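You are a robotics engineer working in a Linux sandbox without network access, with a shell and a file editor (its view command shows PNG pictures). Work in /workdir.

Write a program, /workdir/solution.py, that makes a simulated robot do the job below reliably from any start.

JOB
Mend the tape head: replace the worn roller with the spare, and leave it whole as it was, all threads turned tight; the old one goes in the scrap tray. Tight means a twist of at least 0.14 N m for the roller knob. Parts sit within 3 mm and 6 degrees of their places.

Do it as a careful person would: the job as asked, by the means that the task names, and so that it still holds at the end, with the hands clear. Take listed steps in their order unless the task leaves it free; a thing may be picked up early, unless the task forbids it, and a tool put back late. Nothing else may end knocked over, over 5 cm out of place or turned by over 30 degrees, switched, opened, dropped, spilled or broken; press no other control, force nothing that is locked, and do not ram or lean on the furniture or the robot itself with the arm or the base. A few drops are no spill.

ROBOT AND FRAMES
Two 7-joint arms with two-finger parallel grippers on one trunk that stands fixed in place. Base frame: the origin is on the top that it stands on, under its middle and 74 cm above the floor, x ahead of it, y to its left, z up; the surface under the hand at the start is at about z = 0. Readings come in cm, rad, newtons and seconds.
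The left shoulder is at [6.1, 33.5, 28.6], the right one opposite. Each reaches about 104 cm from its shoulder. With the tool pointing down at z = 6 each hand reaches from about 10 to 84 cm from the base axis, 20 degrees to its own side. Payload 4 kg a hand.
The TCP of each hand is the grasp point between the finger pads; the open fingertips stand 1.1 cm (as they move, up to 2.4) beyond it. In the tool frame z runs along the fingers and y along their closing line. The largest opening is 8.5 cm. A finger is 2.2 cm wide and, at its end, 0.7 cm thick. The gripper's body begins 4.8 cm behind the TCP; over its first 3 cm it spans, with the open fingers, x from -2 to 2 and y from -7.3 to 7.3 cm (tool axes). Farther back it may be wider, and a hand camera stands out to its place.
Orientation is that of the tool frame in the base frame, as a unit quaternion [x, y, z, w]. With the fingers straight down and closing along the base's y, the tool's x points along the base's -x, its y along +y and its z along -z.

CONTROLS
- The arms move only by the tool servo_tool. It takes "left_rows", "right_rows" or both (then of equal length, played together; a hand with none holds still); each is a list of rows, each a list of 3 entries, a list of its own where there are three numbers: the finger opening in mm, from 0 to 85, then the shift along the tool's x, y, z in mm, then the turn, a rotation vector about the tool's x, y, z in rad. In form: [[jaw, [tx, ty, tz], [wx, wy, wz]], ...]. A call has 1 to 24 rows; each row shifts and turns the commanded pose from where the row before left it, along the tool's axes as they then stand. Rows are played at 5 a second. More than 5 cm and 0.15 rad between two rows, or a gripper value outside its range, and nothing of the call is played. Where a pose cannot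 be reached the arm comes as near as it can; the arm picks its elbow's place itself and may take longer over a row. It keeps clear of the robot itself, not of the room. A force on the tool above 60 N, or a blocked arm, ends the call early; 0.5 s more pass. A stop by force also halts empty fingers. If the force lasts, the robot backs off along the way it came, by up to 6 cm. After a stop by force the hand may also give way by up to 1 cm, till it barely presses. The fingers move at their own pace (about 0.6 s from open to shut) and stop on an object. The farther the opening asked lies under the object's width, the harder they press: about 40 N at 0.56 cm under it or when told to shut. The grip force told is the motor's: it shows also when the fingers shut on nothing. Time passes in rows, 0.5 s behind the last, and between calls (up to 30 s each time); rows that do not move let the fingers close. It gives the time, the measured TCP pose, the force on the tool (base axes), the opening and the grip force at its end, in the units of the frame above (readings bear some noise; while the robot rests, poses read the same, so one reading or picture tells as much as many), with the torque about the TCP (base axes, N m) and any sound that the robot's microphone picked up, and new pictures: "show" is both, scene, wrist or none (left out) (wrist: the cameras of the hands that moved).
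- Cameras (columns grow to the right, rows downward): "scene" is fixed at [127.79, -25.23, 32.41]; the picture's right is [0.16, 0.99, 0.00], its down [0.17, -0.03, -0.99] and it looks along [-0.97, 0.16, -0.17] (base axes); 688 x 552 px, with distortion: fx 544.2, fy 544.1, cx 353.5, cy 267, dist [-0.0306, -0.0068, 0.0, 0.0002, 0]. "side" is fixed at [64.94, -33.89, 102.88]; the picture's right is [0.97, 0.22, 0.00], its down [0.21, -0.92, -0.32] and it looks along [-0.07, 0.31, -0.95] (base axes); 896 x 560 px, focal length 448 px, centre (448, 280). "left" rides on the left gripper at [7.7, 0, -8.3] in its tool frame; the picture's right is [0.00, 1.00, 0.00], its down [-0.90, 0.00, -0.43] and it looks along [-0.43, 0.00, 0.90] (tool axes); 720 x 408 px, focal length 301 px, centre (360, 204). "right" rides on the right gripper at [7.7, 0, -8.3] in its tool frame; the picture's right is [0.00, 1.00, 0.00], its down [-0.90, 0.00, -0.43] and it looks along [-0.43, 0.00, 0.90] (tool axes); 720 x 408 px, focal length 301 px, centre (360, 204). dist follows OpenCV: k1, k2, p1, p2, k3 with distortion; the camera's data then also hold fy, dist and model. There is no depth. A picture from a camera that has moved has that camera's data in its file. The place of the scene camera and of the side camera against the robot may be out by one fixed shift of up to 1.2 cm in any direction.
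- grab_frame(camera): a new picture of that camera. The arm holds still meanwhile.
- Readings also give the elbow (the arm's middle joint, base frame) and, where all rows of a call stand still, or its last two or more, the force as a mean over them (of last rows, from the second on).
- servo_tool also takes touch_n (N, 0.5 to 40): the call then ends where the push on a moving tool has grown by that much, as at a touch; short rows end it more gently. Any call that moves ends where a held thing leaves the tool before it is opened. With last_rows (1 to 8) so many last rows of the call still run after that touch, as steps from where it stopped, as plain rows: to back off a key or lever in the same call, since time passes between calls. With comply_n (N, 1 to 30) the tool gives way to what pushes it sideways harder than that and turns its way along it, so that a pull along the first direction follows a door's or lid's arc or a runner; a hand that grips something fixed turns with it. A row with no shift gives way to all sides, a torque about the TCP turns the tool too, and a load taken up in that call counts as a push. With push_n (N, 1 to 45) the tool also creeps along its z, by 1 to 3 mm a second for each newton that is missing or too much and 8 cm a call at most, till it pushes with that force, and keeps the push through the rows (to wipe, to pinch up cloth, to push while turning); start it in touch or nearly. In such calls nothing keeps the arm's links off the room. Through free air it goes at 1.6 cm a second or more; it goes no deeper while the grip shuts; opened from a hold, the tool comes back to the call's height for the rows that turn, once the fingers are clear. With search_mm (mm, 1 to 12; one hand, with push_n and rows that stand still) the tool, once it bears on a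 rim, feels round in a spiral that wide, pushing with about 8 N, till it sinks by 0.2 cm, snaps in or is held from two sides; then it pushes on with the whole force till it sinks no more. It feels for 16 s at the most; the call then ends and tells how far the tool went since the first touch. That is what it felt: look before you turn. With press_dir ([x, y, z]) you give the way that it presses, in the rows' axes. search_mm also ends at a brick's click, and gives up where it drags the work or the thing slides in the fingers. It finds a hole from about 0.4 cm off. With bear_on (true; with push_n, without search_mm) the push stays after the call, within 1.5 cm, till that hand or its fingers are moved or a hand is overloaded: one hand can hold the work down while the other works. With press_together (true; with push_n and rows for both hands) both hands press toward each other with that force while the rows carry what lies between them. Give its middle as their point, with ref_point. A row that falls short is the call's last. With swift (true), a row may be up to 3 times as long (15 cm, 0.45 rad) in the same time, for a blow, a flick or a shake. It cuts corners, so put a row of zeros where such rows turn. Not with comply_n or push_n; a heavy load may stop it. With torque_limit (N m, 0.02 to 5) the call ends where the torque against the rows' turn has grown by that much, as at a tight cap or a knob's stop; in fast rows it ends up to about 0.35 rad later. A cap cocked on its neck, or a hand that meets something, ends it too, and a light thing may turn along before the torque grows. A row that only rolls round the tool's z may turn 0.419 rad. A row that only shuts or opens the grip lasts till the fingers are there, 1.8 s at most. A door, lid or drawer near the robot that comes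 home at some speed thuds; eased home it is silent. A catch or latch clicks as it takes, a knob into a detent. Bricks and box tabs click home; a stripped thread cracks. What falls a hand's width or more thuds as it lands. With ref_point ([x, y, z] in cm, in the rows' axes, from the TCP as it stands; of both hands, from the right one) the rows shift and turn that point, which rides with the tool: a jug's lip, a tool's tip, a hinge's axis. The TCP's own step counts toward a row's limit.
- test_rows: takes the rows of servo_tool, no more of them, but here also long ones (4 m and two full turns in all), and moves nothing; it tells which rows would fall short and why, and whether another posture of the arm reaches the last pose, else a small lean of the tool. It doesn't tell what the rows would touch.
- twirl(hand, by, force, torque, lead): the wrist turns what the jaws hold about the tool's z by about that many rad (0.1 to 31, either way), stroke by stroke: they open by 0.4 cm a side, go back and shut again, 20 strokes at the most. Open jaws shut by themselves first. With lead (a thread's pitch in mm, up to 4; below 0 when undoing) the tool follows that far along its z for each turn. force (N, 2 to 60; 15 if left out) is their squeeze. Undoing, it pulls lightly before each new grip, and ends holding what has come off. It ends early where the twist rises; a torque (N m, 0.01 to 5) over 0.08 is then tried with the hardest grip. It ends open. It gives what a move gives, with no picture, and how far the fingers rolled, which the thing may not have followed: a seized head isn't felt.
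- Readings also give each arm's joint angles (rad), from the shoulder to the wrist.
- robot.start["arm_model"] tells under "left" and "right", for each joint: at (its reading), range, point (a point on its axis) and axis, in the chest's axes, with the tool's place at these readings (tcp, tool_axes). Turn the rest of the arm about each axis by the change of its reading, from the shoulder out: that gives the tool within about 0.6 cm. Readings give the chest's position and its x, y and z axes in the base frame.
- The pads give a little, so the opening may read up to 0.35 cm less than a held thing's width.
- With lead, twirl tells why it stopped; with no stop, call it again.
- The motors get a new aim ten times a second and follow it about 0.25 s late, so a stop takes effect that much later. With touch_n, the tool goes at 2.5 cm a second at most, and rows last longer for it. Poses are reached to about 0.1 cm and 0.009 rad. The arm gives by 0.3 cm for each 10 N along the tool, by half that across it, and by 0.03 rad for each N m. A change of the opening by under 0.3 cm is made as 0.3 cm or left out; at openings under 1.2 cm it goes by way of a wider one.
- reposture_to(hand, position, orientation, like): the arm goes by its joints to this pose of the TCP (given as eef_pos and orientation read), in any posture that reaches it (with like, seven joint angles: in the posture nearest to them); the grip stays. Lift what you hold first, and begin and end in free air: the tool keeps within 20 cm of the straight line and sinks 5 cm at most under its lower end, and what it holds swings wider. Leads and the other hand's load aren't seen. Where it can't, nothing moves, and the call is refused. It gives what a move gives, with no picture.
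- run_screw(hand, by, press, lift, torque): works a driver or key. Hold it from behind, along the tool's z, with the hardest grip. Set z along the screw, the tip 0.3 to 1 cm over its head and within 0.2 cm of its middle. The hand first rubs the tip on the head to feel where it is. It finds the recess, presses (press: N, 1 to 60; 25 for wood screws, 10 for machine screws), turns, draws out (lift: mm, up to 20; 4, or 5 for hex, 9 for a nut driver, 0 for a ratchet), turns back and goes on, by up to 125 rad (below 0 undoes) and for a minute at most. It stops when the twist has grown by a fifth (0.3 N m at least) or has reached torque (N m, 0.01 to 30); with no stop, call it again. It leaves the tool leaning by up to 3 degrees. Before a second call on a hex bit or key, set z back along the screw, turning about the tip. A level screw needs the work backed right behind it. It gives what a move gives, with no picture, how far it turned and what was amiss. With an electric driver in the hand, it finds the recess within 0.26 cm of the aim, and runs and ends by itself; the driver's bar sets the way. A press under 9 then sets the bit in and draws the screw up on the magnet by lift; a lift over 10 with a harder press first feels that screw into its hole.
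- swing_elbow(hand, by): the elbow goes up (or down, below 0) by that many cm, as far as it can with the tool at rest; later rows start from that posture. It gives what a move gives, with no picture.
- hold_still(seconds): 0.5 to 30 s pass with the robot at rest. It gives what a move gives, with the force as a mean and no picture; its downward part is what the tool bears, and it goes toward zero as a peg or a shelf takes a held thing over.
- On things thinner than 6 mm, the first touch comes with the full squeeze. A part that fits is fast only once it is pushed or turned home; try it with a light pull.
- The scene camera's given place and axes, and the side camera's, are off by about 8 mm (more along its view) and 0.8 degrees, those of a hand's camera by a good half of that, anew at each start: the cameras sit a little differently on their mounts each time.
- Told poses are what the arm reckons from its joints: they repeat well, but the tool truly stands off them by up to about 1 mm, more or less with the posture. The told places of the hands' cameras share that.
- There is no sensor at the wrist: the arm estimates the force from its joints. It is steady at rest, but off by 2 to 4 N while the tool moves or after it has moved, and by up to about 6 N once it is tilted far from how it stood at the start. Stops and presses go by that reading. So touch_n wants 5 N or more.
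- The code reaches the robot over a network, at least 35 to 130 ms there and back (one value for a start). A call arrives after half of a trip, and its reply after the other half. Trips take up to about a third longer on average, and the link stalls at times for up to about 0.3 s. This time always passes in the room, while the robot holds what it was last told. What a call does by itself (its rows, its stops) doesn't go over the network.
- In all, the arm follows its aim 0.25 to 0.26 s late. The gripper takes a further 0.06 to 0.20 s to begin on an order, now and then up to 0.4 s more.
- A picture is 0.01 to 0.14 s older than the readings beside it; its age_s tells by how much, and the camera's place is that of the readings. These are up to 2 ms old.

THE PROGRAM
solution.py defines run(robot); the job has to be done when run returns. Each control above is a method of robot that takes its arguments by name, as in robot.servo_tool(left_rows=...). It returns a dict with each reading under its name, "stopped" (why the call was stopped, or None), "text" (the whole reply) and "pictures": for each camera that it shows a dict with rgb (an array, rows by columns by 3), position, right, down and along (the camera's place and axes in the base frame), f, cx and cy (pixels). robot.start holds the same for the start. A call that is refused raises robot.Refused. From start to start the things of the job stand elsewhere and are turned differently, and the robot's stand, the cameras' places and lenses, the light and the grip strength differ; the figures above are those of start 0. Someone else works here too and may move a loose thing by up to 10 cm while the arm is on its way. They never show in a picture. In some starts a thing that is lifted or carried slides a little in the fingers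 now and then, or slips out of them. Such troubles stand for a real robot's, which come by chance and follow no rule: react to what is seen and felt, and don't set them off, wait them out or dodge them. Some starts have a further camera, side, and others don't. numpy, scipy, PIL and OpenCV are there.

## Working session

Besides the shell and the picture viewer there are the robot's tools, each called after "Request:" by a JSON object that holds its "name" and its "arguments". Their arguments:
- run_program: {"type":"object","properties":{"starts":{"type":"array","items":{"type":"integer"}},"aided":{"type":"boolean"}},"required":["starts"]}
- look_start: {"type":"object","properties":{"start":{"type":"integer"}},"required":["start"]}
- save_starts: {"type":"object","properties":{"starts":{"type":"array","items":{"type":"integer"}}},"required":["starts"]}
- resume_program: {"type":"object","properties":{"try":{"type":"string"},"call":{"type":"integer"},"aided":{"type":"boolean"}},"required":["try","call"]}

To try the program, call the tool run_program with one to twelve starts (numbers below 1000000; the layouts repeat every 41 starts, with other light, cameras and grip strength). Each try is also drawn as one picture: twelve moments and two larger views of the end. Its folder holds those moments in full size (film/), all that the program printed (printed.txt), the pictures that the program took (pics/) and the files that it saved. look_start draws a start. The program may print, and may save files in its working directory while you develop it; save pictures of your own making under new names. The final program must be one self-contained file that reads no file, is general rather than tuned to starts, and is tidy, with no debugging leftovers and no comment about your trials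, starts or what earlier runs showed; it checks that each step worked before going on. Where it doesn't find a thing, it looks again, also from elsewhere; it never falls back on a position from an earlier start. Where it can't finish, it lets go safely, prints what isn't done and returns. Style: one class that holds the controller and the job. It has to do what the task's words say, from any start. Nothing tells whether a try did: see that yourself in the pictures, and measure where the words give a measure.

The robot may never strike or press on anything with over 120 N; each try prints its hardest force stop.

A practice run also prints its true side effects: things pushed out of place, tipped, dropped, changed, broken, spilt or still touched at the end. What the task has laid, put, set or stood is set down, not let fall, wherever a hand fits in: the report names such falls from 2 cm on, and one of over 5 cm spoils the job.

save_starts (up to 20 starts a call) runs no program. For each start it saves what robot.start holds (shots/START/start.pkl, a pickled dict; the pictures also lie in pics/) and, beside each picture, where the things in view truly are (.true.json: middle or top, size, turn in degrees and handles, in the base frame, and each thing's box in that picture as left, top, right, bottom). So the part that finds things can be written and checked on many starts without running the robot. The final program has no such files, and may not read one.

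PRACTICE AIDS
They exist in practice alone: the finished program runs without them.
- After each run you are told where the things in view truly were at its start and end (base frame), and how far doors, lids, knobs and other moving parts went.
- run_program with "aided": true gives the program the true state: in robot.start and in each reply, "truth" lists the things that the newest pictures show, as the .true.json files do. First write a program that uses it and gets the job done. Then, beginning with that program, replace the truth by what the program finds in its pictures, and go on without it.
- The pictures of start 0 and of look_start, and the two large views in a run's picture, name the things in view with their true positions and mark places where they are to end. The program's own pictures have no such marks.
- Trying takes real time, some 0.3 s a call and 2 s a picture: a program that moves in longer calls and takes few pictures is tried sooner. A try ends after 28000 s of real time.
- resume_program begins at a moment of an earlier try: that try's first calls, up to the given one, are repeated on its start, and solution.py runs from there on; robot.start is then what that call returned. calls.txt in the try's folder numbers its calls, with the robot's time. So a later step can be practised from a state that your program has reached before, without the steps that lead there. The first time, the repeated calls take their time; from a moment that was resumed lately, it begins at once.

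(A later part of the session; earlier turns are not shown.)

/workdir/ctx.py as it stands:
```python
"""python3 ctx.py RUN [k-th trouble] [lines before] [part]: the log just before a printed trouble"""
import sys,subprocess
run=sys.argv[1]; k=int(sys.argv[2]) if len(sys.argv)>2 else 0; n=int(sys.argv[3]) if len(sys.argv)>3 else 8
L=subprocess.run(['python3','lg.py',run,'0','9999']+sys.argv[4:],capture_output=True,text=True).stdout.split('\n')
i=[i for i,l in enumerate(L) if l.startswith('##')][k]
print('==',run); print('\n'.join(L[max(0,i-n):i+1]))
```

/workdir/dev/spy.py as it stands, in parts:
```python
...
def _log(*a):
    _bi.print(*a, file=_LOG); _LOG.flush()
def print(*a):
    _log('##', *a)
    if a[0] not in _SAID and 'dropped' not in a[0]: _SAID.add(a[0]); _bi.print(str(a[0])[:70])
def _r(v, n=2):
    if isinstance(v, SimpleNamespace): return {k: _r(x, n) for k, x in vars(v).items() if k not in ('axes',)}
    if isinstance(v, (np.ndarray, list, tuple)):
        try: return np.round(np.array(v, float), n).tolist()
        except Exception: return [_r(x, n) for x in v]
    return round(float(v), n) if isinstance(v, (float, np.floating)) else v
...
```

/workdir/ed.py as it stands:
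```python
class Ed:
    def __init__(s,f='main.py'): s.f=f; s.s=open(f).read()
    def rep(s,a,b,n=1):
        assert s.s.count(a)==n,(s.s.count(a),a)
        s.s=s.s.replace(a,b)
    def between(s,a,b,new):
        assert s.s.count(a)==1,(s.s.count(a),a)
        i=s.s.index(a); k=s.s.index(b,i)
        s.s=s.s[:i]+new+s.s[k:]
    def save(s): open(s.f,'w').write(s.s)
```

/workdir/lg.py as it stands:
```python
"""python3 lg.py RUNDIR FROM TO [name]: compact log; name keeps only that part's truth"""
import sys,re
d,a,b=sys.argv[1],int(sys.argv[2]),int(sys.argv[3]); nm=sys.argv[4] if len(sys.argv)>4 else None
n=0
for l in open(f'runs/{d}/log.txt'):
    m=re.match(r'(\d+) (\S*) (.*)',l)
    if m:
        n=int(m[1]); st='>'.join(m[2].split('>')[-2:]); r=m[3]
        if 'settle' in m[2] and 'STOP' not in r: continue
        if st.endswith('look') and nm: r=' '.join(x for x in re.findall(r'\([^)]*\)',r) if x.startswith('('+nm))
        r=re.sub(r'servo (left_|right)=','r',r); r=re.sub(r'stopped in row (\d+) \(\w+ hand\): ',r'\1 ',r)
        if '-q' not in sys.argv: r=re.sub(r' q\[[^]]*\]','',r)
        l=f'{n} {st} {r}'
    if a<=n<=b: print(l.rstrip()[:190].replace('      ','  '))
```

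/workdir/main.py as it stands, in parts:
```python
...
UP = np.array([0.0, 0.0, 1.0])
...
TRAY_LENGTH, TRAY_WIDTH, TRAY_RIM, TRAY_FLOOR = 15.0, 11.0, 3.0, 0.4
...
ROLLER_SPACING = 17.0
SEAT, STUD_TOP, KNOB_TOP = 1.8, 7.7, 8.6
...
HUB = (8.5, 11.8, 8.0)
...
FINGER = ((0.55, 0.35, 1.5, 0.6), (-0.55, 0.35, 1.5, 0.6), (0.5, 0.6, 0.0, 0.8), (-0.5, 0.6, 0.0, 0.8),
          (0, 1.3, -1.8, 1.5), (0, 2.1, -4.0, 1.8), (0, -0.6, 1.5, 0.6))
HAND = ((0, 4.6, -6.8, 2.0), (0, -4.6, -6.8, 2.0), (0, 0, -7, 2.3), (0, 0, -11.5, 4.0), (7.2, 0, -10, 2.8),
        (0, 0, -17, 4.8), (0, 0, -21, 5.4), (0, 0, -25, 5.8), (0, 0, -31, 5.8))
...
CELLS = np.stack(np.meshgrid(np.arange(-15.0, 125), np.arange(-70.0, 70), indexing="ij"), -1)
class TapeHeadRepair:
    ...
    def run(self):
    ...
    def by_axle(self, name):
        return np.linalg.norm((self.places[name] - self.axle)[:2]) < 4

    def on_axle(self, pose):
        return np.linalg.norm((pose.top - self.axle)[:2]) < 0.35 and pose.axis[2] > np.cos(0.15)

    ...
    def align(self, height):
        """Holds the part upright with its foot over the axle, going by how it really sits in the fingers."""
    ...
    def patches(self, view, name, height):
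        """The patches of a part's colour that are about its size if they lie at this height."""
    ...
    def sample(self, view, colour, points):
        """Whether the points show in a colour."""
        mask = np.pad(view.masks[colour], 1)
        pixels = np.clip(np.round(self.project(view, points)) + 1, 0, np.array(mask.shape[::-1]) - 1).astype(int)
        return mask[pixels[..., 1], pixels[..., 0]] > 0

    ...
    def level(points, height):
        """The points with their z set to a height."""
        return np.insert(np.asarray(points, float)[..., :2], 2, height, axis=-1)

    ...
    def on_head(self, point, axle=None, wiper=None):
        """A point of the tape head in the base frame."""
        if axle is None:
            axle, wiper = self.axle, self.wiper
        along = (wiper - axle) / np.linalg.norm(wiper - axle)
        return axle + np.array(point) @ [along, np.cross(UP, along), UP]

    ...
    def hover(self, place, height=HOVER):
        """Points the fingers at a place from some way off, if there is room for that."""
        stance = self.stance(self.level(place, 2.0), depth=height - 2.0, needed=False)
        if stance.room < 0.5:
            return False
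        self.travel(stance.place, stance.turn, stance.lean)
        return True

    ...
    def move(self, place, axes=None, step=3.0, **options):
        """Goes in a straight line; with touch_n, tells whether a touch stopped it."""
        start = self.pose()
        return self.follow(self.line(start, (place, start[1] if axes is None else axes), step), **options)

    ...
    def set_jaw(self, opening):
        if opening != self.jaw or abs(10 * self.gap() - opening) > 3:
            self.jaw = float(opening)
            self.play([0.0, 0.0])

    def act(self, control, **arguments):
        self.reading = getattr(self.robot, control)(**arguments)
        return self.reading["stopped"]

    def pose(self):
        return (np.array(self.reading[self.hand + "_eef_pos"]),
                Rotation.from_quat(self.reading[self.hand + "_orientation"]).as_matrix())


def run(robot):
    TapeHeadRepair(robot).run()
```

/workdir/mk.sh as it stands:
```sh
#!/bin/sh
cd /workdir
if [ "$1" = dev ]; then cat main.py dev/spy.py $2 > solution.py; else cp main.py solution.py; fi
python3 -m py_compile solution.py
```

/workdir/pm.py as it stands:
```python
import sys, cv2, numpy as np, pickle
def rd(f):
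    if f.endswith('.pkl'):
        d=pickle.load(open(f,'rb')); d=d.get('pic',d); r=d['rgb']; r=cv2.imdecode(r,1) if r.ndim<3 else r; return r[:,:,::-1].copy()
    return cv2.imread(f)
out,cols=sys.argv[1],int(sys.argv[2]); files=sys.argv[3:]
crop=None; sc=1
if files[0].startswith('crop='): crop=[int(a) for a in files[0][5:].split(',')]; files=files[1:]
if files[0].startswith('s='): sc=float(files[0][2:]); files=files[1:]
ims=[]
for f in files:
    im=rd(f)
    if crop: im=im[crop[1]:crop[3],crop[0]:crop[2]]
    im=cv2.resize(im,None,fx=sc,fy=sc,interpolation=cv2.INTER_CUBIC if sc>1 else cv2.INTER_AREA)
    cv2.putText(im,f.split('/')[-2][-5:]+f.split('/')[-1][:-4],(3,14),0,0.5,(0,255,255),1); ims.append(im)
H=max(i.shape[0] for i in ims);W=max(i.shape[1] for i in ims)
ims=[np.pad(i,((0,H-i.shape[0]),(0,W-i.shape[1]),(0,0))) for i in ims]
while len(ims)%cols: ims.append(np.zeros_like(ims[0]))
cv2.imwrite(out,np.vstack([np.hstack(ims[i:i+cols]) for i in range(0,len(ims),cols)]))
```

```bash
cd /workdir && cat > t13.py <<'E'
import glob,re,sys,numpy as np,collections
Z=[];B=[];SL=collections.Counter();N=0;K=[]
for f in sorted(glob.glob('runs/0*/log.txt')):
    if f[5:8]<sys.argv[1]: continue
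    L=open(f).read().split('\n'); N+=1; last=None; tcp=None
    for i,l in enumerate(L):
        m=re.search(r'p\[([^]]*)\] F\[([^]]*)\]',l)
        if m:
            tcp=np.array(eval(m[1])); F=np.array(eval(m[2]))
            if ('travel' in l or 'release' in l) and np.linalg.norm(F)>8: B.append((f[5:-8],l[:130]))
        if 'find_end {' in l: last=l
        if 'held a twist' in l: Z.append(eval(re.search(r'top: (\[[^]]*\])',last)[1])[2])
        if 'left the tool' in l and not l.startswith('##'): SL[l.split()[1].split('>')[0]]+=1
        if 'measure_load>look' in l and ('fit_knob' in l or 'park_knob' in l):
            for c in re.findall(r'\(roller,(\[[^]]*\]),(\d+)',l):
                p=np.array(eval(c[0]))
                if np.linalg.norm(p-tcp)<4 and int(c[1])<10: K.append((round(tcp[2]-p[2],2),f[5:-8]))
print(N,'final z',np.round([np.mean(Z),np.std(Z),min(Z),max(Z)],2)); print(SL); print(sorted(K)[:4],sorted(K)[-6:])
for b in B[:20]: print(b)
E
python3 t13.py 019; awk 'length>120 {print FILENAME":"FNR": "length}' main.py
```

```text
118 final z [8.59 0.06 8.42 8.79]
Counter({'fit_spare': 17, 'back_off': 1})
[(np.float64(0.55), '022_start10'), (np.float64(0.59), '022_start10'), (np.float64(0.59), '027_start164'), (np.float64(0.6), '027_start164')] [(np.float64(2.0), '022_start9'), (np.float64(2.0), '022_start9'), (np.float64(2.0), '024_start97'), (np.float64(2.24), '019_start30'), (np.float64(2.29), '019_start30'), (np.float64(2.31), '019_start30')]
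('020_start12', '152 fit_spare>fetch>set_aside>carry_to>travel servo right=3 t400 p[85.27,-15.66,7.22] F[3.3,4.9,5.7] Tz0.1 g4.84/1.5 q[0.1,0.1,-0.')
('020_start12', '153 fit_spare>fetch>set_aside>carry_to>travel>set_jaw servo right=2 t401 p[85.33,-15.47,7.56] F[2.2,5.0,9.7] Tz0.08 g3.28/2.0 q[0.')
('021_start37', '274 fit_spare>fetch>set_aside>carry_to>travel servo right=11 t546 p[47.64,-28.81,8.65] F[-1.8,2.0,13.2] Tz0.3 g4.16/30.0 q[-1.1,1.')
('021_start37', '282 fit_spare>fetch>set_aside>carry_to>travel servo right=7 t554 p[46.0,-30.93,8.66] F[3.9,0.2,10.9] Tz0.38 g4.12/30.1 q[-1.1,1.0,')
('021_start37', '290 fit_spare>fetch>set_aside>carry_to>travel servo right=7 t563 p[45.73,-32.58,8.58] F[3.2,1.5,13.3] Tz0.51 g4.12/30.0 q[-1.1,1.0')
('021_start37', '298 fit_spare>fetch>set_aside>carry_to>travel servo right=6 t572 p[45.79,-32.71,8.59] F[1.1,1.1,12.7] Tz0.35 g4.12/30.2 q[-1.1,1.0')
('021_start37', '306 fit_spare>fetch>set_aside>carry_to>travel servo right=6 t580 p[45.75,-32.79,8.6] F[3.2,-0.2,13.7] Tz0.3 g4.12/30.0 q[-1.0,1.0,')
('021_start37', '314 fit_spare>fetch>set_aside>carry_to>travel servo right=6 t588 p[45.87,-32.82,8.55] F[2.0,0.4,10.8] Tz0.13 g4.12/30.1 q[-1.1,1.0')
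('021_start37', '322 fit_spare>fetch>set_aside>carry_to>travel servo right=6 t597 p[45.79,-32.83,8.54] F[4.7,-2.7,10.4] Tz0.53 g4.12/30.1 q[-1.0,1.')
('021_start37', '330 fit_spare>fetch>set_aside>carry_to>travel servo right=7 t606 p[45.66,-34.69,8.5] F[-0.1,0.9,10.4] Tz0.25 g4.12/30.5 q[-1.1,1.0')
('021_start37', '338 fit_spare>fetch>set_aside>carry_to>travel servo right=6 t614 p[45.72,-34.7,8.52] F[2.4,0.7,11.3] Tz0.3 g4.12/29.4 q[-1.0,1.0,-')
('021_start37', '346 fit_spare>fetch>set_aside>carry_to>travel servo right=6 t623 p[45.79,-34.81,8.47] F[3.9,-0.2,9.0] Tz0.34 g4.12/30.2 q[-1.0,1.0')
('021_start37', '356 fit_spare>fetch>set_aside>carry_to>travel servo right=24 t641 p[46.17,-31.84,8.21] F[0.8,0.3,8.0] Tz0.18 g4.12/28.3 q[0.9,-0.9')
('024_start85', '396 fit_spare>fetch>pick>travel servo right=17 t726 p[69.13,-15.7,9.8] F[0.0,-2.4,8.9] Tz-0.03 g5.76/2.5 q[0.3,-0.8,1.0,1.6,0.6]  ')
('024_start85', '434 fit_spare>fetch>pick>travel servo right=1 t773 p[69.11,-15.42,10.05] F[2.1,-2.1,8.5] Tz0.13 g5.76/3.6 q[1.0,-1.1,1.3,-1.5,6.2]')
('024_start85', '573 fit_spare>fetch>pick>travel servo right=13 t961 p[69.36,-15.04,10.15] F[0.5,-0.4,10.8] Tz0.04 g5.76/3.5 q[0.5,-0.6,1.1,1.5,1.1')
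main.py:608: 121
main.py:655: 125
main.py:671: 125
main.py:771: 122
main.py:918: 123
main.py:954: 124
main.py:1130: 123
```

```bash
cd /workdir && for n in 608 655 671 771 918 954 1130; do sed -n "${n}p" main.py; done; python3 lg.py 027_start164 150 200 roll | grep -v "^  " | cut -c1-140 | head -40
```

```text
                near = [patch for patch in self.patches(view, name, guess[2]) if np.linalg.norm(patch.place - guess) < 3]
        red, mat = (np.float32(np.any([self.sample(view, colour, cells) for view in views], 0)) for colour in ("red", "mat"))
        mat, pale = (np.uint8(np.any([self.sample(view, colour, cells) for view in views], 0)) for colour in ("mat", "pale"))
        hole, face = (cv2.fillConvexPoly(np.zeros((2 * span + 1,) * 2, np.float32), np.int32(scale * rim + span + 0.5), 1)
        """Tool axes. Unturned, the camera is on the side away from the shoulder; a lean swings the fingers to its side."""
        spheres = [(x, side * (y + opening / 20), z, radius) for x, y, z, radius in FINGER for side in (1, -1)] + list(HAND)
        self.act("servo_tool", **{self.hand + "_rows": [[self.jaw, [0, 0, 0], [0, 0, roll]] for roll in rolls]}, **options)
151 hover>travel r4 t407 p[39.08,-5.73,13.95] F[1.8,-1.6,2.3] Tz0.08 g8.49/0.1
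152 inspect>look (roller,[45.0,-22.1,0.9],0,-149.0)
154 hover>travel r5 t409 p[43.57,-12.32,14.02] F[0.3,0.5,1.6] Tz0.08 g8.52/0.1
155 inspect>look (roller,[45.0,-22.1,0.9],0,-149.0)
157 hover>travel r5 t411 p[43.76,-18.29,13.97] F[0.6,0.8,1.3] Tz0.12 g8.52/0.0
158 inspect>look (roller,[45.0,-22.1,0.9],0,-149.0)
160 hover>travel r5 t413 p[45.92,-25.97,14.02] F[0.4,1.1,0.4] Tz-0.03 g8.52/0.0
161 inspect>look (roller,[45.0,-22.1,0.9],0,-149.0)
162 pick>set_jaw r2 t415 p[45.93,-25.98,14.01] F[0.4,1.2,0.4] Tz-0.03 g4.47/0.0
164 pick>travel r5 t417 p[44.73,-22.11,8.52] F[-0.5,-1.6,1.2] Tz0.2 g4.47/0.0
165 has_moved>look (roller,[45.0,-22.1,0.9],0,-149.0)
166 pick>move r13 touch=8 t420 p[44.98,-22.07,2.56] F[0.2,-1.9,3.0] Tz0.13 g4.47/0.1
168 has_moved>look (roller,[45.0,-22.1,0.9],0,-149.0)
169 lift>set_jaw r2 t422 p[44.75,-22.1,2.54] F[0.9,-1.4,1.9] Tz0.14 g3.39/0.1
170 ease>set_jaw r2 t423 p[44.75,-22.1,2.54] F[0.8,-1.5,2.1] Tz0.13 g2.79/17.7
171 lift>move r2 t424 p[44.76,-22.12,3.08] F[-0.2,-1.9,1.4] Tz0.06 g2.79/18.6
172 squeeze>set_jaw r2 t426 p[44.77,-22.12,3.09] F[-0.5,-1.8,1.3] Tz0.07 g2.79/35.8
173 lift>move r3 t427 p[44.77,-22.14,5.57] F[0.6,-0.5,-1.5] Tz0.08 g2.79/35.9
174 measure_load>look (roller,[45.0,-22.0,3.9],1,-149.0)
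176 start_thread>travel r20 t432 p[41.2,-9.05,12.93] F[1.8,-0.6,1.1] Tz0.07 g2.79/35.6
177 measure_load>look (roller,[41.1,-8.8,11.3],0,-45.0)
178 align>move r5 touch=8 t434 p[41.64,-9.14,10.78] F[1.5,-1.0,1.8] Tz0.04 g2.79/35.4
179 measure_load>look (roller,[41.5,-8.9,9.1],0,-45.0)
180 lower_to>move r8 touch=5 t436 p[41.61,-9.2,10.02] F[1.6,-0.8,2.2] Tz0.16 g2.79/35.8 STOP 5 the force on the tool changed by as muc
181 fit_knob>start_thread r15 push_=4 t441 p[41.37,-8.87,9.97] F[-1.9,2.8,2.5] Tz0.12 g2.79/35.2
182 start_thread>move r9 touch=8 t443 p[41.37,-8.87,9.97] F[0.8,-0.8,0.9] Tz0.18 g2.79/35.4 STOP 6 the force on the tool changed by as muc
183 start_thread>set_jaw r2 t444 p[41.37,-8.87,9.97] F[0.8,-0.8,0.9] Tz0.16 g4.47/0.0
184 fit_knob>straddle_knob r14 t447 p[41.35,-9.03,9.43] F[0.3,0.0,1.2] Tz0.14 g4.47/0.0
185 fit_knob twirl by=13.0 lead=1.0 torqu=0.3 t497 p[41.56,-9.02,9.33] F[-0.3,-0.1,0.6] Tz0.11 g4.17/0.2  fingers rolled: 13.003 | strokes: 
186 fit_knob>straddle_knob r24 t502 p[41.41,-9.08,9.51] F[-0.3,-1.5,0.1] Tz0.07 g4.47/0.0
187 fit_knob>straddle_knob r7 t504 p[41.33,-8.95,9.51] F[0.5,-0.1,0.8] Tz0.14 g4.47/0.0
188 fit_knob twirl by=13.0 lead=1.0 torqu=0.3 t554 p[41.55,-9.03,9.5] F[-0.2,-1.0,1.0] Tz0.1 g4.2/0.0  fingers rolled: 13.003 | strokes: 5
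189 fit_knob>straddle_knob r24 t560 p[41.38,-9.0,9.44] F[1.3,-1.8,0.4] Tz0.02 g4.53/0.1
190 fit_knob>straddle_knob r7 t562 p[41.38,-9.01,9.55] F[0.5,-0.7,0.3] Tz0.11 g4.53/0.1
191 fit_knob twirl by=13.0 lead=1.0 torqu=0.3 t605 p[41.5,-9.03,9.43] F[0.2,-0.6,1.0] Tz0.15 g4.23/0.1 STOP the twist at the wrist rose to t
192 snug_knob>straddle_knob r13 t608 p[41.39,-8.97,9.62] F[0.9,-0.3,0.8] Tz0.16 g4.56/0.1
195 squeeze>set_jaw r2 t612 p[41.43,-9.07,9.46] F[0.5,-2.8,1.4] Tz0.05 g2.79/35.6
196 fit_knob>snug_knob r1 t612 p[41.43,-9.06,9.46] F[1.5,-3.9,2.1] Tz0.35 g2.79/35.8
197 fit_knob>snug_knob r1 t613 p[41.44,-9.06,9.45] F[1.1,-3.0,2.0] Tz0.36 g2.79/36.3
198 fit_knob>snug_knob r1 t614 p[41.45,-9.04,9.44] F[1.2,-2.8,1.7] Tz0.45 g2.79/35.7
```

```bash
cd /workdir && cat > e4.py <<'E'
from ed import Ed
e=Ed()
e.rep("""        if not self.on_axle(knob) or knob.top[2] > KNOB_TOP + 0.2:
""","""        if self.on_axle(knob) and knob.top[2] > KNOB_TOP + 0.45:
            self.unscrew_knob()
        if not self.on_axle(knob) or knob.top[2] > KNOB_TOP + 0.25:
""")
e.rep("""        yield self.places[name]
        self.hover(""","""        yield self.places[name]
        if self.by_axle(name):
            yield self.level(self.axle, STUD_TOP)
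        self.hover(""")
e.rep("""                near = [patch for patch in self.patches(view, name, guess[2]) if np.linalg.norm(patch.place - guess) < 3]
""","""                seen = self.patches(view, name, guess[2])
                near = [patch for patch in seen if np.linalg.norm(patch.place - guess) < 3]
""")
e.rep("""        cells = self.level(CELLS, TRAY_RIM / 2)
        red, mat = (np.float32(np.any([self.sample(view, colour, cells) for view in views], 0)) for colour in ("red", "mat"))
""","""        red, mat = (np.float32(self.top_view(views, colour, TRAY_RIM / 2)) for colour in ("red", "mat"))
""")
e.rep("""        cells = self.level(CELLS, 0)
        mat, pale = (np.uint8(np.any([self.sample(view, colour, cells) for view in views], 0)) for colour in ("mat", "pale"))
""","""        mat, pale = (self.top_view(views, colour, 0.0) for colour in ("mat", "pale"))
""")
e.rep("""np.linalg.norm(cells - self.on_head((ROLLER_SPACING / 2, 5, 0)), axis=2) < 14.5""","""np.linalg.norm(CELLS - self.on_head(PLATE)[:2], axis=2) < 14.5""")
e.rep("""self.on_head((ROLLER_SPACING / 2, 5, 0))""","""self.on_head(PLATE)""")
e.rep("""HUB = (8.5, 11.8, 8.0)
""","""PLATE, HUB = (8.5, 5.0, 0.0), (8.5, 11.8, 8.0)
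""")
e.rep('''    def scan(self, turns):
''','''    def top_view(self, views, colour, height):
        """Which cells of the table, at a height, show in a colour in any of the views."""
        return np.uint8(np.any([self.sample(view, colour, self.level(CELLS, height)) for view in views], 0))

    def scan(self, turns):
''')
e.rep("""        hole, face = (cv2.fillConvexPoly(np.zeros((2 * span + 1,) * 2, np.float32), np.int32(scale * rim + span + 0.5), 1)
                      for scale in (1.0, 1.7))
""","""        blank = np.zeros((2 * span + 1, 2 * span + 1), np.float32)
        hole, face = (cv2.fillConvexPoly(blank.copy(), np.int32(scale * rim + span + 0.5), 1) for scale in (1.0, 1.7))
""")
e.rep('''"""Tool axes. Unturned, the camera is on the side away from the shoulder; a lean swings the fingers to its side."""''',
'''"""Tool axes. Unturned, the camera is on the far side from the shoulder; a lean swings the fingers to it."""''')
e.rep("""        spheres = [(x, side * (y + opening / 20), z, radius) for x, y, z, radius in FINGER for side in (1, -1)] + list(HAND)
""","""        spheres = [(x, side * (y + opening / 20), z, radius) for x, y, z, radius in FINGER for side in (1, -1)]
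        spheres += HAND
""")
e.rep("""        self.act("servo_tool", **{self.hand + "_rows": [[self.jaw, [0, 0, 0], [0, 0, roll]] for roll in rolls]}, **options)
""","""        rows = [[self.jaw, [0, 0, 0], [0, 0, roll]] for roll in rolls]
        self.act("servo_tool", **{self.hand + "_rows": rows}, **options)
""")
e.save()
E
python3 e4.py; awk 'length>120 {print FILENAME":"FNR": "length}' main.py
cat > dev/knobdrop.py <<'E'
# practice harness: lets the knob go near the stud, or skips the catch of the thread
def dev_run(j):
    rng = np.random.default_rng(int(abs(j.reading['left_eef_pos'][0]*1000 + j.reading['right_eef_pos'][1]*77777)))
    todo = [int(rng.integers(4))]; align = j.align; unscrew = j.unscrew_knob
    def drop():
        _log('## DROP', todo.pop(), _r(j.pose()[0]))
        jaw = j.jaw; j.set_jaw(45); j.set_jaw(jaw)
    def sab(height):
        align(height)
        if j.held.name == 'knob' and todo:
            if todo[0] == 2: j.move(j.pose()[0] + (0.4, 0.3, 0.5))
            if todo[0] == 3: j.move(j.pose()[0] + (1.3, -0.5, 1.5))
            jaw = j.jaw; _log('## DROP', todo.pop(), _r(j.pose()[0])); j.set_jaw(45); j.move(j.pose()[0] + 3*UP); j.set_jaw(jaw)
    def unscrew_knob():
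        unscrew()
        if todo == [0]: drop()
    j.align = sab; j.unscrew_knob = unscrew_knob
    j.run()
E
./mk.sh dev dev/knobdrop.py
```

```text
(no output)
```

Request:
{"name": "run_program", "arguments": {"starts": [1012,1013,1014,1015,1016,1017,1018,1019,1020,1021,1022,1023], "aided": true}}

```text
start 1012: the program ran to its end; ended at 695 s after 280 calls; force stops 0; side effects: none; picture: runs/029_start1012/film.png
truly, at the start (base frame, cm): spare middle [80.8, -5.4, 2.5], turned 99.0 degrees; wiping roller middle [68.5, -9.0, 4.3], turned 0.0 degrees; roller knob middle [51.5, -9.0, 7.8], turned 0.0 degrees; roller knob middle [68.5, -9.0, 7.8], turned 0.0 degrees; worn roller middle [51.5, -9.0, 4.3], turned 0.0 degrees; scrap tray top [38.2, -7.7, 0.4], turned 22.0 degrees; tape head leaflet middle [60.9, 24.5, 13.3], turned 16.0 degrees; scrap tray middle [38.2, -7.7, 1.5], turned 22.0 degrees
truly, at the end (base frame, cm): spare middle [51.5, -8.9, 4.3], turned 106.0 degrees; wiping roller middle [68.5, -9.0, 4.3], turned 0.0 degrees; roller knob middle [51.5, -9.0, 7.8], turned 147.0 degrees; roller knob middle [68.5, -9.0, 7.8], turned 0.0 degrees; worn roller middle [38.2, -7.8, 2.9], turned 33.0 degrees; scrap tray top [38.2, -7.7, 0.4], turned 22.0 degrees
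The knob held a twist of 0.38 N m.
The tape head is mended.

start 1013: the program ran to its end; ended at 776 s after 331 calls; force stops 0; side effects: none; picture: runs/029_start1013/film.png
truly, at the start (base frame, cm): spare middle [74.1, -14.8, 2.5], turned -4.0 degrees; wiping roller middle [68.5, -9.0, 4.3], turned 0.0 degrees; roller knob middle [51.5, -9.0, 7.8], turned 0.0 degrees; roller knob middle [68.5, -9.0, 7.8], turned 0.0 degrees; worn roller middle [51.5, -9.0, 4.3], turned 0.0 degrees; scrap tray top [26.1, 0.1, 0.4], turned 22.0 degrees; scrap tray middle [26.1, 0.1, 1.5], turned 22.0 degrees
truly, at the end (base frame, cm): spare middle [51.5, -9.0, 4.3], turned 20.0 degrees; wiping roller middle [68.5, -9.0, 4.3], turned 0.0 degrees; roller knob middle [51.5, -9.0, 7.8], turned 59.0 degrees; roller knob middle [68.5, -9.0, 7.8], turned 0.0 degrees; worn roller middle [26.0, 0.1, 2.9], turned 37.0 degrees; scrap tray top [26.1, 0.1, 0.4], turned 22.0 degrees
fit_knob: the part is no longer in the fingers
The knob held a twist of 0.45 N m.
The tape head is mended.

start 1014: the program ran to its end; ended at 813 s after 384 calls; force stops 0; side effects: none; picture: runs/029_start1014/film.png
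truly, at the start (base frame, cm): spare middle [73.9, 6.0, 2.5], turned 30.0 degrees; wiping roller middle [68.5, -9.0, 4.3], turned 0.0 degrees; roller knob middle [51.5, -9.0, 7.8], turned 0.0 degrees; roller knob middle [68.5, -9.0, 7.8], turned 0.0 degrees; worn roller middle [51.5, -9.0, 4.3], turned 0.0 degrees; scrap tray top [27.4, 2.3, 0.4], turned 35.0 degrees; tape head leaflet middle [63.9, 28.4, 13.3], turned -9.0 degrees; scrap tray middle [27.4, 2.3, 1.5], turned 35.0 degrees
truly, at the end (base frame, cm): spare middle [51.5, -9.0, 4.3], turned -23.0 degrees; wiping roller middle [68.5, -9.0, 4.3], turned 0.0 degrees; roller knob middle [51.5, -9.0, 7.8], turned -61.0 degrees; roller knob middle [68.5, -9.0, 7.8], turned 0.0 degrees; worn roller middle [27.0, 2.0, 2.9], turned 49.0 degrees; scrap tray top [27.4, 2.3, 0.4], turned 35.0 degrees
fit_spare: stopped in row 6 (right hand): the held thing left the tool
fit_spare: stopped in row 1 (right hand): the held thing left the tool
fit_knob: the part is no longer in the fingers
The knob held a twist of 0.41 N m.
The tape head is mended.

start 1015: the program ran to its end; ended at 1876 s after 1729 calls; force stops 0; side effects: none; picture: runs/029_start1015/film.png
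truly, at the start (base frame, cm): spare middle [78.7, -8.3, 2.5], turned 115.0 degrees; wiping roller middle [68.5, -9.0, 4.3], turned 0.0 degrees; roller knob middle [51.5, -9.0, 7.8], turned 0.0 degrees; roller knob middle [68.5, -9.0, 7.8], turned 0.0 degrees; worn roller middle [51.5, -9.0, 4.3], turned 0.0 degrees; scrap tray top [31.5, -3.1, 0.4], turned 3.0 degrees; tape head leaflet middle [53.8, 19.8, 13.3], turned 9.0 degrees; scrap tray middle [31.5, -3.1, 1.5], turned 3.0 degrees
truly, at the end (base frame, cm): spare middle [51.5, -9.0, 4.3], turned 124.0 degrees; wiping roller middle [68.5, -9.0, 4.3], turned 0.0 degrees; roller knob middle [65.9, -10.1, 0.9], turned -96.0 degrees; roller knob middle [68.5, -9.0, 7.8], turned 0.0 degrees; worn roller middle [31.0, -4.1, 2.9], turned 22.0 degrees; scrap tray top [31.5, -3.1, 0.4], turned 3.0 degrees
fit_knob: the part is no longer in the fingers
fit_knob: the knob is nowhere to be seen
Not done: screw the knob tight.

start 1016: the program ran to its end; ended at 658 s after 237 calls; force stops 0; side effects: none; picture: runs/029_start1016/film.png
truly, at the start (base frame, cm): spare middle [76.2, -5.8, 2.5], turned 72.0 degrees; wiping roller middle [63.5, -9.0, 4.3], turned 0.0 degrees; roller knob middle [46.5, -9.0, 7.8], turned 0.0 degrees; roller knob middle [63.5, -9.0, 7.8], turned 0.0 degrees; worn roller middle [46.5, -9.0, 4.3], turned 0.0 degrees; scrap tray top [33.5, -11.2, 0.4], turned 33.0 degrees; tape head leaflet middle [64.8, 20.8, 13.3], turned -15.0 degrees; scrap tray middle [33.5, -11.2, 1.5], turned 33.0 degrees
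truly, at the end (base frame, cm): spare middle [46.6, -9.0, 4.3], turned 78.0 degrees; wiping roller middle [63.5, -9.0, 4.3], turned 0.0 degrees; roller knob middle [46.5, -9.0, 7.8], turned -49.0 degrees; roller knob middle [63.5, -9.0, 7.8], turned 0.0 degrees; worn roller middle [33.0, -11.1, 2.9], turned 37.0 degrees; scrap tray top [33.5, -11.2, 0.4], turned 33.0 degrees
fit_knob: the part is no longer in the fingers
The knob held a twist of 0.38 N m.
The tape head is mended.

start 1017: the program ran to its end; ended at 722 s after 309 calls; force stops 0; side effects: none; picture: runs/029_start1017/film.png
truly, at the start (base frame, cm): spare middle [9.1, -22.3, 2.5], turned -91.0 degrees; wiping roller middle [21.0, -8.5, 4.3], turned -90.0 degrees; roller knob middle [21.0, 8.5, 7.8], turned -90.0 degrees; roller knob middle [21.0, -8.5, 7.8], turned -90.0 degrees; worn roller middle [21.0, 8.5, 4.3], turned -90.0 degrees; scrap tray top [27.5, 31.5, 0.4], turned -104.0 degrees; tape head leaflet middle [56.2, 11.1, 13.3], turned -106.0 degrees; scrap tray middle [27.5, 31.5, 1.5], turned -104.0 degrees
truly, at the end (base frame, cm): spare middle [21.0, 8.6, 4.3], turned -100.0 degrees; wiping roller middle [21.0, -8.5, 4.3], turned -90.0 degrees; roller knob middle [21.0, 8.5, 7.8], turned 81.0 degrees; roller knob middle [21.0, -8.5, 7.8], turned -90.0 degrees; worn roller middle [27.1, 31.1, 2.9], turned -129.0 degrees; scrap tray top [27.5, 31.6, 0.4], turned -104.0 degrees
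The knob held a twist of 0.36 N m.
The tape head is mended.

start 1018: the program ran to its end; ended at 782 s after 318 calls; force stops 0; side effects: none; picture: runs/029_start1018/film.png
truly, at the start (base frame, cm): spare middle [86.4, -3.5, 2.5], turned 115.0 degrees; wiping roller middle [68.5, -9.0, 4.3], turned 0.0 degrees; roller knob middle [51.5, -9.0, 7.8], turned 0.0 degrees; roller knob middle [68.5, -9.0, 7.8], turned 0.0 degrees; worn roller middle [51.5, -9.0, 4.3], turned 0.0 degrees; scrap tray top [36.6, -6.2, 0.4], turned 33.0 degrees; scrap tray middle [36.6, -6.2, 1.5], turned 33.0 degrees; tape head leaflet middle [60.5, 28.6, 13.3], turned 8.0 degrees
truly, at the end (base frame, cm): spare middle [51.6, -9.0, 4.3], turned -92.0 degrees; wiping roller middle [68.5, -9.0, 4.3], turned 0.0 degrees; roller knob middle [51.5, -9.0, 7.8], turned -52.0 degrees; roller knob middle [68.5, -9.0, 7.8], turned 0.0 degrees; worn roller middle [35.9, -6.9, 2.9], turned 42.0 degrees; scrap tray top [36.6, -6.2, 0.4], turned 33.0 degrees
fit_spare: stopped in row 7 (right hand): the held thing left the tool
fit_spare: stopped in row 4 (right hand): the held thing left the tool
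fit_knob: the part is no longer in the fingers
The knob held a twist of 0.52 N m.
The tape head is mended.

start 1019: the program ran to its end; ended at 733 s after 296 calls; force stops 0; side effects: none; picture: runs/029_start1019/film.png
truly, at the start (base frame, cm): spare middle [53.1, 15.8, 2.5], turned 28.0 degrees; wiping roller middle [41.5, 9.0, 4.3], turned 180.0 degrees; roller knob middle [58.5, 9.0, 7.8], turned 180.0 degrees; roller knob middle [41.5, 9.0, 7.8], turned 180.0 degrees; worn roller middle [58.5, 9.0, 4.3], turned 180.0 degrees; scrap tray top [81.2, 9.9, 0.4], turned 168.0 degrees; tape head leaflet middle [59.4, -24.3, 13.3], turned -162.0 degrees
truly, at the end (base frame, cm): spare middle [58.5, 8.9, 4.3], turned -11.0 degrees; wiping roller middle [41.5, 9.0, 4.3], turned 180.0 degrees; roller knob middle [58.5, 9.0, 7.8], turned -107.0 degrees; roller knob middle [41.5, 9.0, 7.8], turned 180.0 degrees; worn roller middle [81.0, 9.7, 2.9], turned 134.0 degrees; scrap tray top [81.3, 9.9, 0.4], turned 168.0 degrees
fit_knob: the part is no longer in the fingers
The knob held a twist of 0.36 N m.
The tape head is mended.

start 1020: the program ran to its end; ended at 736 s after 302 calls; force stops 0; side effects: none; picture: runs/029_start1020/film.png
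truly, at the start (base frame, cm): spare middle [9.7, -15.8, 2.5], turned -144.0 degrees; wiping roller middle [21.0, -8.5, 4.3], turned -90.0 degrees; roller knob middle [21.0, 8.5, 7.8], turned -90.0 degrees; roller knob middle [21.0, -8.5, 7.8], turned -90.0 degrees; worn roller middle [21.0, 8.5, 4.3], turned -90.0 degrees; scrap tray top [20.5, 27.6, 0.4], turned -86.0 degrees; tape head leaflet middle [53.9, 13.0, 13.3], turned -106.0 degrees; scrap tray middle [20.5, 27.6, 1.5], turned -86.0 degrees
truly, at the end (base frame, cm): spare middle [21.0, 8.4, 4.3], turned -151.0 degrees; wiping roller middle [21.0, -8.5, 4.3], turned -90.0 degrees; roller knob middle [21.0, 8.5, 7.8], turned 74.0 degrees; roller knob middle [21.0, -8.5, 7.8], turned -90.0 degrees; worn roller middle [21.0, 27.0, 2.9], turned -113.0 degrees; scrap tray top [20.5, 27.6, 0.4], turned -86.0 degrees
The knob held a twist of 0.38 N m.
The tape head is mended.

start 1021: the program ran to its end; ended at 770 s after 328 calls; force stops 0; side effects: none; picture: runs/029_start1021/film.png
truly, at the start (base frame, cm): spare middle [55.5, -21.0, 2.5], turned -7.0 degrees; wiping roller middle [68.5, -14.0, 4.3], turned 0.0 degrees; roller knob middle [51.5, -14.0, 7.8], turned 0.0 degrees; roller knob middle [68.5, -14.0, 7.8], turned 0.0 degrees; worn roller middle [51.5, -14.0, 4.3], turned 0.0 degrees; scrap tray top [36.3, -2.2, 0.4], turned 19.0 degrees; tape head leaflet middle [71.8, 21.4, 13.3], turned -2.0 degrees; scrap tray middle [36.3, -2.2, 1.5], turned 19.0 degrees
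truly, at the end (base frame, cm): spare middle [51.5, -14.0, 4.3], turned 24.0 degrees; wiping roller middle [68.5, -14.0, 4.3], turned 0.0 degrees; roller knob middle [51.5, -14.0, 7.8], turned -117.0 degrees; roller knob middle [68.5, -14.0, 7.8], turned 0.0 degrees; worn roller middle [36.1, -3.1, 2.9], turned 40.0 degrees; scrap tray top [36.3, -2.2, 0.4], turned 19.0 degrees
fit_knob: the part is no longer in the fingers
The knob held a twist of 0.46 N m.
The tape head is mended.

start 1022: the program ran to its end; ended at 681 s after 276 calls; force stops 0; side effects: none; picture: runs/029_start1022/film.png
truly, at the start (base frame, cm): spare middle [63.2, -15.7, 2.5], turned -98.0 degrees; wiping roller middle [68.5, -9.0, 4.3], turned 0.0 degrees; roller knob middle [51.5, -9.0, 7.8], turned 0.0 degrees; roller knob middle [68.5, -9.0, 7.8], turned 0.0 degrees; worn roller middle [51.5, -9.0, 4.3], turned 0.0 degrees; scrap tray top [37.6, -0.2, 0.4], turned 0.0 degrees; scrap tray middle [37.6, -0.2, 1.5], turned 0.0 degrees
truly, at the end (base frame, cm): spare middle [51.5, -8.9, 4.3], turned -87.0 degrees; wiping roller middle [68.5, -9.0, 4.3], turned 0.0 degrees; roller knob middle [51.5, -9.0, 7.8], turned 146.0 degrees; roller knob middle [68.5, -9.0, 7.8], turned 0.0 degrees; worn roller middle [37.1, -1.0, 2.9], turned 18.0 degrees; scrap tray top [37.6, -0.2, 0.4], turned 0.0 degrees
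The knob held a twist of 0.35 N m.
The tape head is mended.

start 1023: the program ran to its end; ended at 623 s after 414 calls; force stops 0; side effects: none; picture: runs/029_start1023/film.png
truly, at the start (base frame, cm): spare middle [28.5, -17.8, 2.5], turned -128.0 degrees; wiping roller middle [21.0, -8.5, 4.3], turned -90.0 degrees; roller knob middle [21.0, 8.5, 7.8], turned -90.0 degrees; roller knob middle [21.0, -8.5, 7.8], turned -90.0 degrees; worn roller middle [21.0, 8.5, 4.3], turned -90.0 degrees; scrap tray top [24.8, 22.6, 0.4], turned -74.0 degrees; tape head leaflet middle [55.7, -5.1, 13.3], turned -71.0 degrees; scrap tray middle [24.8, 22.6, 1.5], turned -74.0 degrees
truly, at the end (base frame, cm): spare middle [21.0, 8.5, 4.3], turned -108.0 degrees; wiping roller middle [21.0, -8.5, 4.3], turned -90.0 degrees; roller knob middle [24.2, 10.1, 2.1], turned -33.0 degrees; roller knob middle [21.0, -8.5, 7.8], turned -90.0 degrees; worn roller middle [25.1, 22.1, 2.9], turned -95.0 degrees; scrap tray top [24.8, 22.6, 0.4], turned -74.0 degrees; tape head leaflet middle [55.7, -5.1, 13.3], turned -71.0 degrees
fit_knob: the part is no longer in the fingers
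fit_knob: the hand cannot get to the knob
Not done: screw the knob tight.
```

```bash
cd /workdir && python3 ctx.py 029_start1023 2 12 roll | cut -c1-160; grep -n "look" runs/029_start1015/log.txt | sed -n 45,75p | cut -d' ' -f1,2 | sed 's/fit_knob>start_thread>fetch>pick>//' | tr '\n' ' '; ls runs/029_start1023/v2*.pkl | head -12
```

```text
== 029_start1023
267 has_moved>look (roller,[24.2,10.1,2.1],180,-33.0)
  has_moved False
268 pick>move r13 touch=8 t500 p[24.03,10.14,3.35] F[0.8,1.3,3.2] Tz-0.01 g4.52/0.2 STOP 13 the force on the tool changed by as mu
269 pick>move r2 t501 p[24.11,10.0,8.83] F[-0.2,-0.3,-0.1] Tz0.02 g4.52/0.0
270 inspect>set_jaw r2 t502 p[24.11,10.04,8.72] F[-1.1,-0.9,0.6] Tz0.13 g8.53/0.0
  stance {place: [20.37,11.62,14.0],turn: 0.1,lean: 0.0,opening: 85.0,room: 3.72,score: 1.17}
272 hover>travel r8 t505 p[20.33,11.65,14.03] F[1.8,-0.8,1.0] Tz0.05 g8.53/0.1
273 inspect>look (roller,[24.2,10.1,2.1],180,-33.0)
  stance {place: [27.74,8.53,14.0],turn: 0.2,lean: 0.0,opening: 85.0,room: 3.32,score: 1.15}
275 hover>travel r5 t507 p[27.72,8.51,14.01] F[-1.0,1.0,0.3] Tz0.13 g8.53/0.1
276 inspect>look (roller,[24.2,10.1,2.1],180,-33.0)
  find_end {top: [24.05,10.06,1.09],axis: [-0.0,-0.0,-1.0]}
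## fit_knob: the hand cannot get to the knob
189:180 fit_knob>start_thread>align>measure_load>look 192:182 fit_knob>start_thread>align>measure_load>look 208:195 fit_knob>locate>inspect>look 211:198 fit_knob>locate>inspect>look 214:201 fit_knob>locate>inspect>look 217:204 fit_knob>locate>inspect>look 220:207 fit_knob>locate>inspect>look 223:210 fit_knob>locate>inspect>look 226:213 fit_knob>locate>guesses>look 229:216 fit_knob>locate>inspect>look 232:219 fit_knob>locate>inspect>look 235:222 fit_knob>locate>inspect>look 237:225 fit_knob>locate>guesses>scan>look 239:228 fit_knob>locate>guesses>scan>look 241:231 fit_knob>locate>guesses>scan>look 244:234 fit_knob>locate>inspect>look 247:237 fit_knob>locate>inspect>look 250:240 fit_knob>locate>inspect>look 252:243 fit_knob>locate>guesses>scan>look 255:246 fit_knob>locate>inspect>look 258:249 fit_knob>locate>inspect>look 261:252 fit_knob>locate>inspect>look 263:255 fit_knob>locate>guesses>scan>look 266:258 fit_knob>locate>inspect>look 269:261 fit_knob>locate>inspect>look 272:264 fit_knob>locate>inspect>look 274:267 fit_knob>locate>guesses>scan>look 276:270 fit_knob>locate>guesses>scan>look 279:273 fit_knob>locate>inspect>look 282:276 fit_knob>locate>inspect>look 285:279 fit_knob>locate>inspect>look runs/029_start1023/v203.pkl
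runs/029_start1023/v207.pkl
runs/029_start1023/v213.pkl
runs/029_start1023/v216.pkl
runs/029_start1023/v218.pkl
runs/029_start1023/v220.pkl
runs/029_start1023/v233.pkl
runs/029_start1023/v236.pkl
runs/029_start1023/v239.pkl
runs/029_start1023/v242.pkl
runs/029_start1023/v245.pkl
runs/029_start1023/v248.pkl
```

```bash
cd /workdir && python3 pm.py o.png 3 s=0.7 runs/029_start1015/v231.pkl runs/029_start1015/v234.pkl runs/029_start1015/v237.pkl runs/029_start1015/v240.pkl runs/029_start1023/v267.pkl runs/029_start1023/v276.pkl; python3 lg.py 029_start1015 231 241 roll | cut -c1-130; grep "grasp_stance\|##" runs/029_start1023/log.txt | cut -c1-150 | head -12; python3 lg.py 029_start1023 196 262 roll | grep -v "hover\|stance {\|set_jaw" | cut -c1-130 | head -50
```

```text
231 scan>look (roller,[65.9,-10.1,0.9],180,-96.0)
  stance {place: [64.29,-6.54,14.0],turn: 0.0,lean: 0.0,opening: 85.0,room: 3.37,score: 1.2}
233 hover>travel r16 t494 p[64.27,-6.66,13.91] F[0.4,1.4,2.1] Tz0.03 g8.53/0.1
234 inspect>look (roller,[65.9,-10.1,0.9],180,-96.0)
  stance {place: [67.13,-14.02,14.0],turn: 0.0,lean: 0.0,opening: 85.0,room: 3.36,score: 1.2}
236 hover>travel r5 t496 p[67.2,-14.07,14.03] F[-0.7,0.3,-0.2] Tz-0.09 g8.53/0.1
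237 inspect>look (roller,[65.9,-10.1,0.9],180,-96.0)
  stance {place: [60.1,-12.42,14.0],turn: 0.0,lean: 0.0,opening: 85.0,room: 5.3,score: 1.2}
239 hover>travel r5 t498 p[60.03,-12.42,14.04] F[2.1,0.9,0.5] Tz0.02 g8.53/0.1
240 inspect>look (roller,[65.9,-10.1,0.9],180,-96.0)
      grasp_stance [{place: [28.31,-17.85,3.49],turn: 0.0,lean: -0.0,opening: 56.0,room: 1.22,score: 0.95},4.0]
      grasp_stance [{place: [19.39,-19.23,3.57],turn: 0.0,lean: -0.3,opening: 56.0,room: 1.66,score: 0.5},4.0]
      grasp_stance [{place: [10.95,13.97,2.57],turn: 0.0,lean: 0.0,opening: 44.5,room: 1.47,score: 1.2},2.85]
## DROP 2 [21.41, 8.78, 11.07]
## fit_knob: the part is no longer in the fingers
      grasp_stance [{place: [24.06,10.08,2.76],turn: -0.3,lean: -0.0,opening: 44.5,room: -0.41,score: -2.26},2.85]
## fit_knob: the hand cannot get to the knob
## fit_knob: the hand cannot get to the knob
## fit_knob: the hand cannot get to the knob
## fit_knob: the hand cannot get to the knob
## fit_knob: the hand cannot get to the knob
## fit_knob: the hand cannot get to the knob
199 inspect>look (roller,[11.0,14.0,0.9],0,154.0)
  find_end {top: [10.95,13.97,1.67],axis: [0.0,0.0,1.0]}
  grasp_stance [{place: [10.95,13.97,2.57],turn: 0.0,lean: 0.0,opening: 44.5,room: 1.47,score: 1.2},2.85]
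202 pick>travel r5 t433 p[10.84,13.92,8.59] F[1.2,0.6,1.3] Tz0.17 g4.52/0.1
203 has_moved>look (roller,[11.0,14.0,0.9],0,154.0)
  has_moved False
204 pick>move r13 touch=8 t436 p[11.03,13.99,2.61] F[-0.2,0.3,2.7] Tz0.22 g4.52/0.0
207 has_moved>look (roller,[11.0,14.0,0.9],0,154.0)
  has_moved False
210 lift>move r3 t441 p[10.96,14.06,3.2] F[-0.3,0.4,-1.1] Tz0.15 g2.84/17.8
212 lift>move r3 t444 p[10.99,14.04,5.63] F[-0.3,-0.4,-1.0] Tz-0.05 g2.84/38.1
213 measure_load>look (roller,[10.9,14.0,3.9],0,155.0)
  find_end {top: [10.88,14.06,4.84],axis: [-0.0,0.01,1.0]}
215 start_thread>travel r19 t448 p[20.83,8.4,12.93] F[0.5,1.0,1.6] Tz0.23 g2.84/38.0
216 measure_load>look (roller,[20.9,8.4,11.2],0,-133.0)
  find_end {top: [20.74,8.34,12.1],axis: [-0.01,0.01,1.0]}
217 align>move r5 touch=8 t450 p[21.02,8.52,10.63] F[0.0,-0.5,1.7] Tz0.27 g2.84/38.2
218 measure_load>look (roller,[21.1,8.5,8.9],0,-133.0)
  find_end {top: [20.93,8.52,9.84],axis: [-0.01,0.01,1.0]}
219 align>move r1 touch=8 t451 p[21.03,8.52,10.65] F[-0.1,-0.5,1.7] Tz0.27 g2.84/38.1
220 measure_load>look (roller,[21.1,8.5,8.9],0,-133.0)
  find_end {top: [20.93,8.51,9.86],axis: [-0.01,0.0,1.0]}
221 start_thread>move r1 t452 p[21.41,8.78,11.07] F[0.4,-1.3,-0.2] Tz0.04 g2.84/38.3
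## DROP 2 [21.41, 8.78, 11.07]
223 start_thread>move r2 t454 p[21.38,8.77,14.15] F[-0.5,0.4,-0.9] Tz0.03 g4.52/0.1
225 lower_to>move r24 touch=5 t461 p[21.41,8.79,9.31] F[0.3,0.7,2.7] Tz0.13 g2.0/0.1
226 lower_to>move r1 touch=5 t462 p[21.38,8.74,9.17] F[0.9,-0.3,2.3] Tz0.12 g2.0/0.1
## fit_knob: the part is no longer in the fingers
227 back_off hold_ secon=1.0 t463 p[21.39,8.74,9.2] F[0.9,-0.3,2.3] Tz0.12 g2.0/0.1
229 back_off>move r10 touch=15 t467 p[21.35,8.74,14.01] F[0.0,-0.8,-0.5] Tz0.11 g4.52/0.0
233 inspect>look (roller,[24.2,10.1,2.1],180,-33.0)
236 inspect>look (roller,[24.2,10.1,2.1],180,-33.0)
239 inspect>look (roller,[24.2,10.1,2.1],180,-33.0)
242 inspect>look (roller,[24.2,10.1,2.1],180,-33.0)
245 inspect>look (roller,[24.2,10.1,2.1],180,-33.0)
248 inspect>look (roller,[24.2,10.1,2.1],180,-33.0)
251 guesses>look (roller,[24.2,10.1,2.1],180,-33.0)
254 inspect>look (roller,[24.2,10.1,2.1],180,-33.0)
257 inspect>look (roller,[24.2,10.1,2.1],180,-33.0)
  find_end {top: [24.05,10.08,1.15],axis: [-0.0,-0.0,-1.0]}
260 inspect>look (roller,[24.2,10.1,2.1],180,-33.0)
```

View /workdir/o.png

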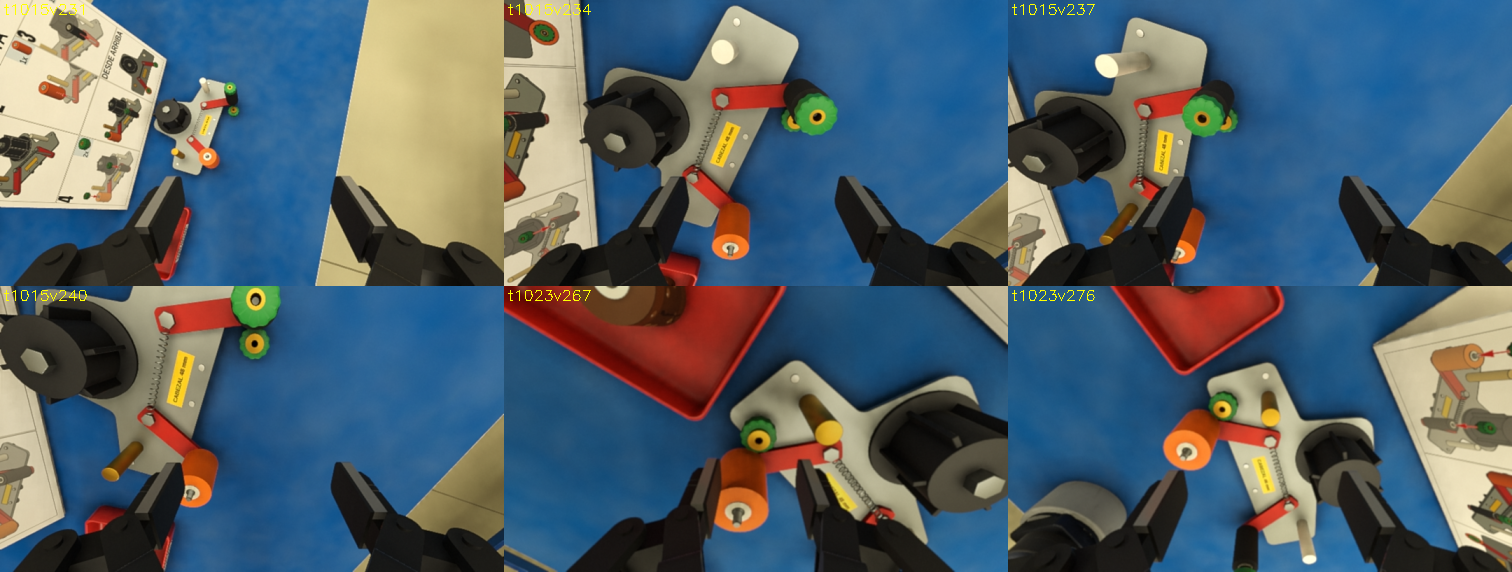

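```bash
cd /workdir && cp main.py dev/main_v10.py; ./mk.sh dev; rm -rf runs/00* runs/01[0-5]*
```

```text
(no output)
```

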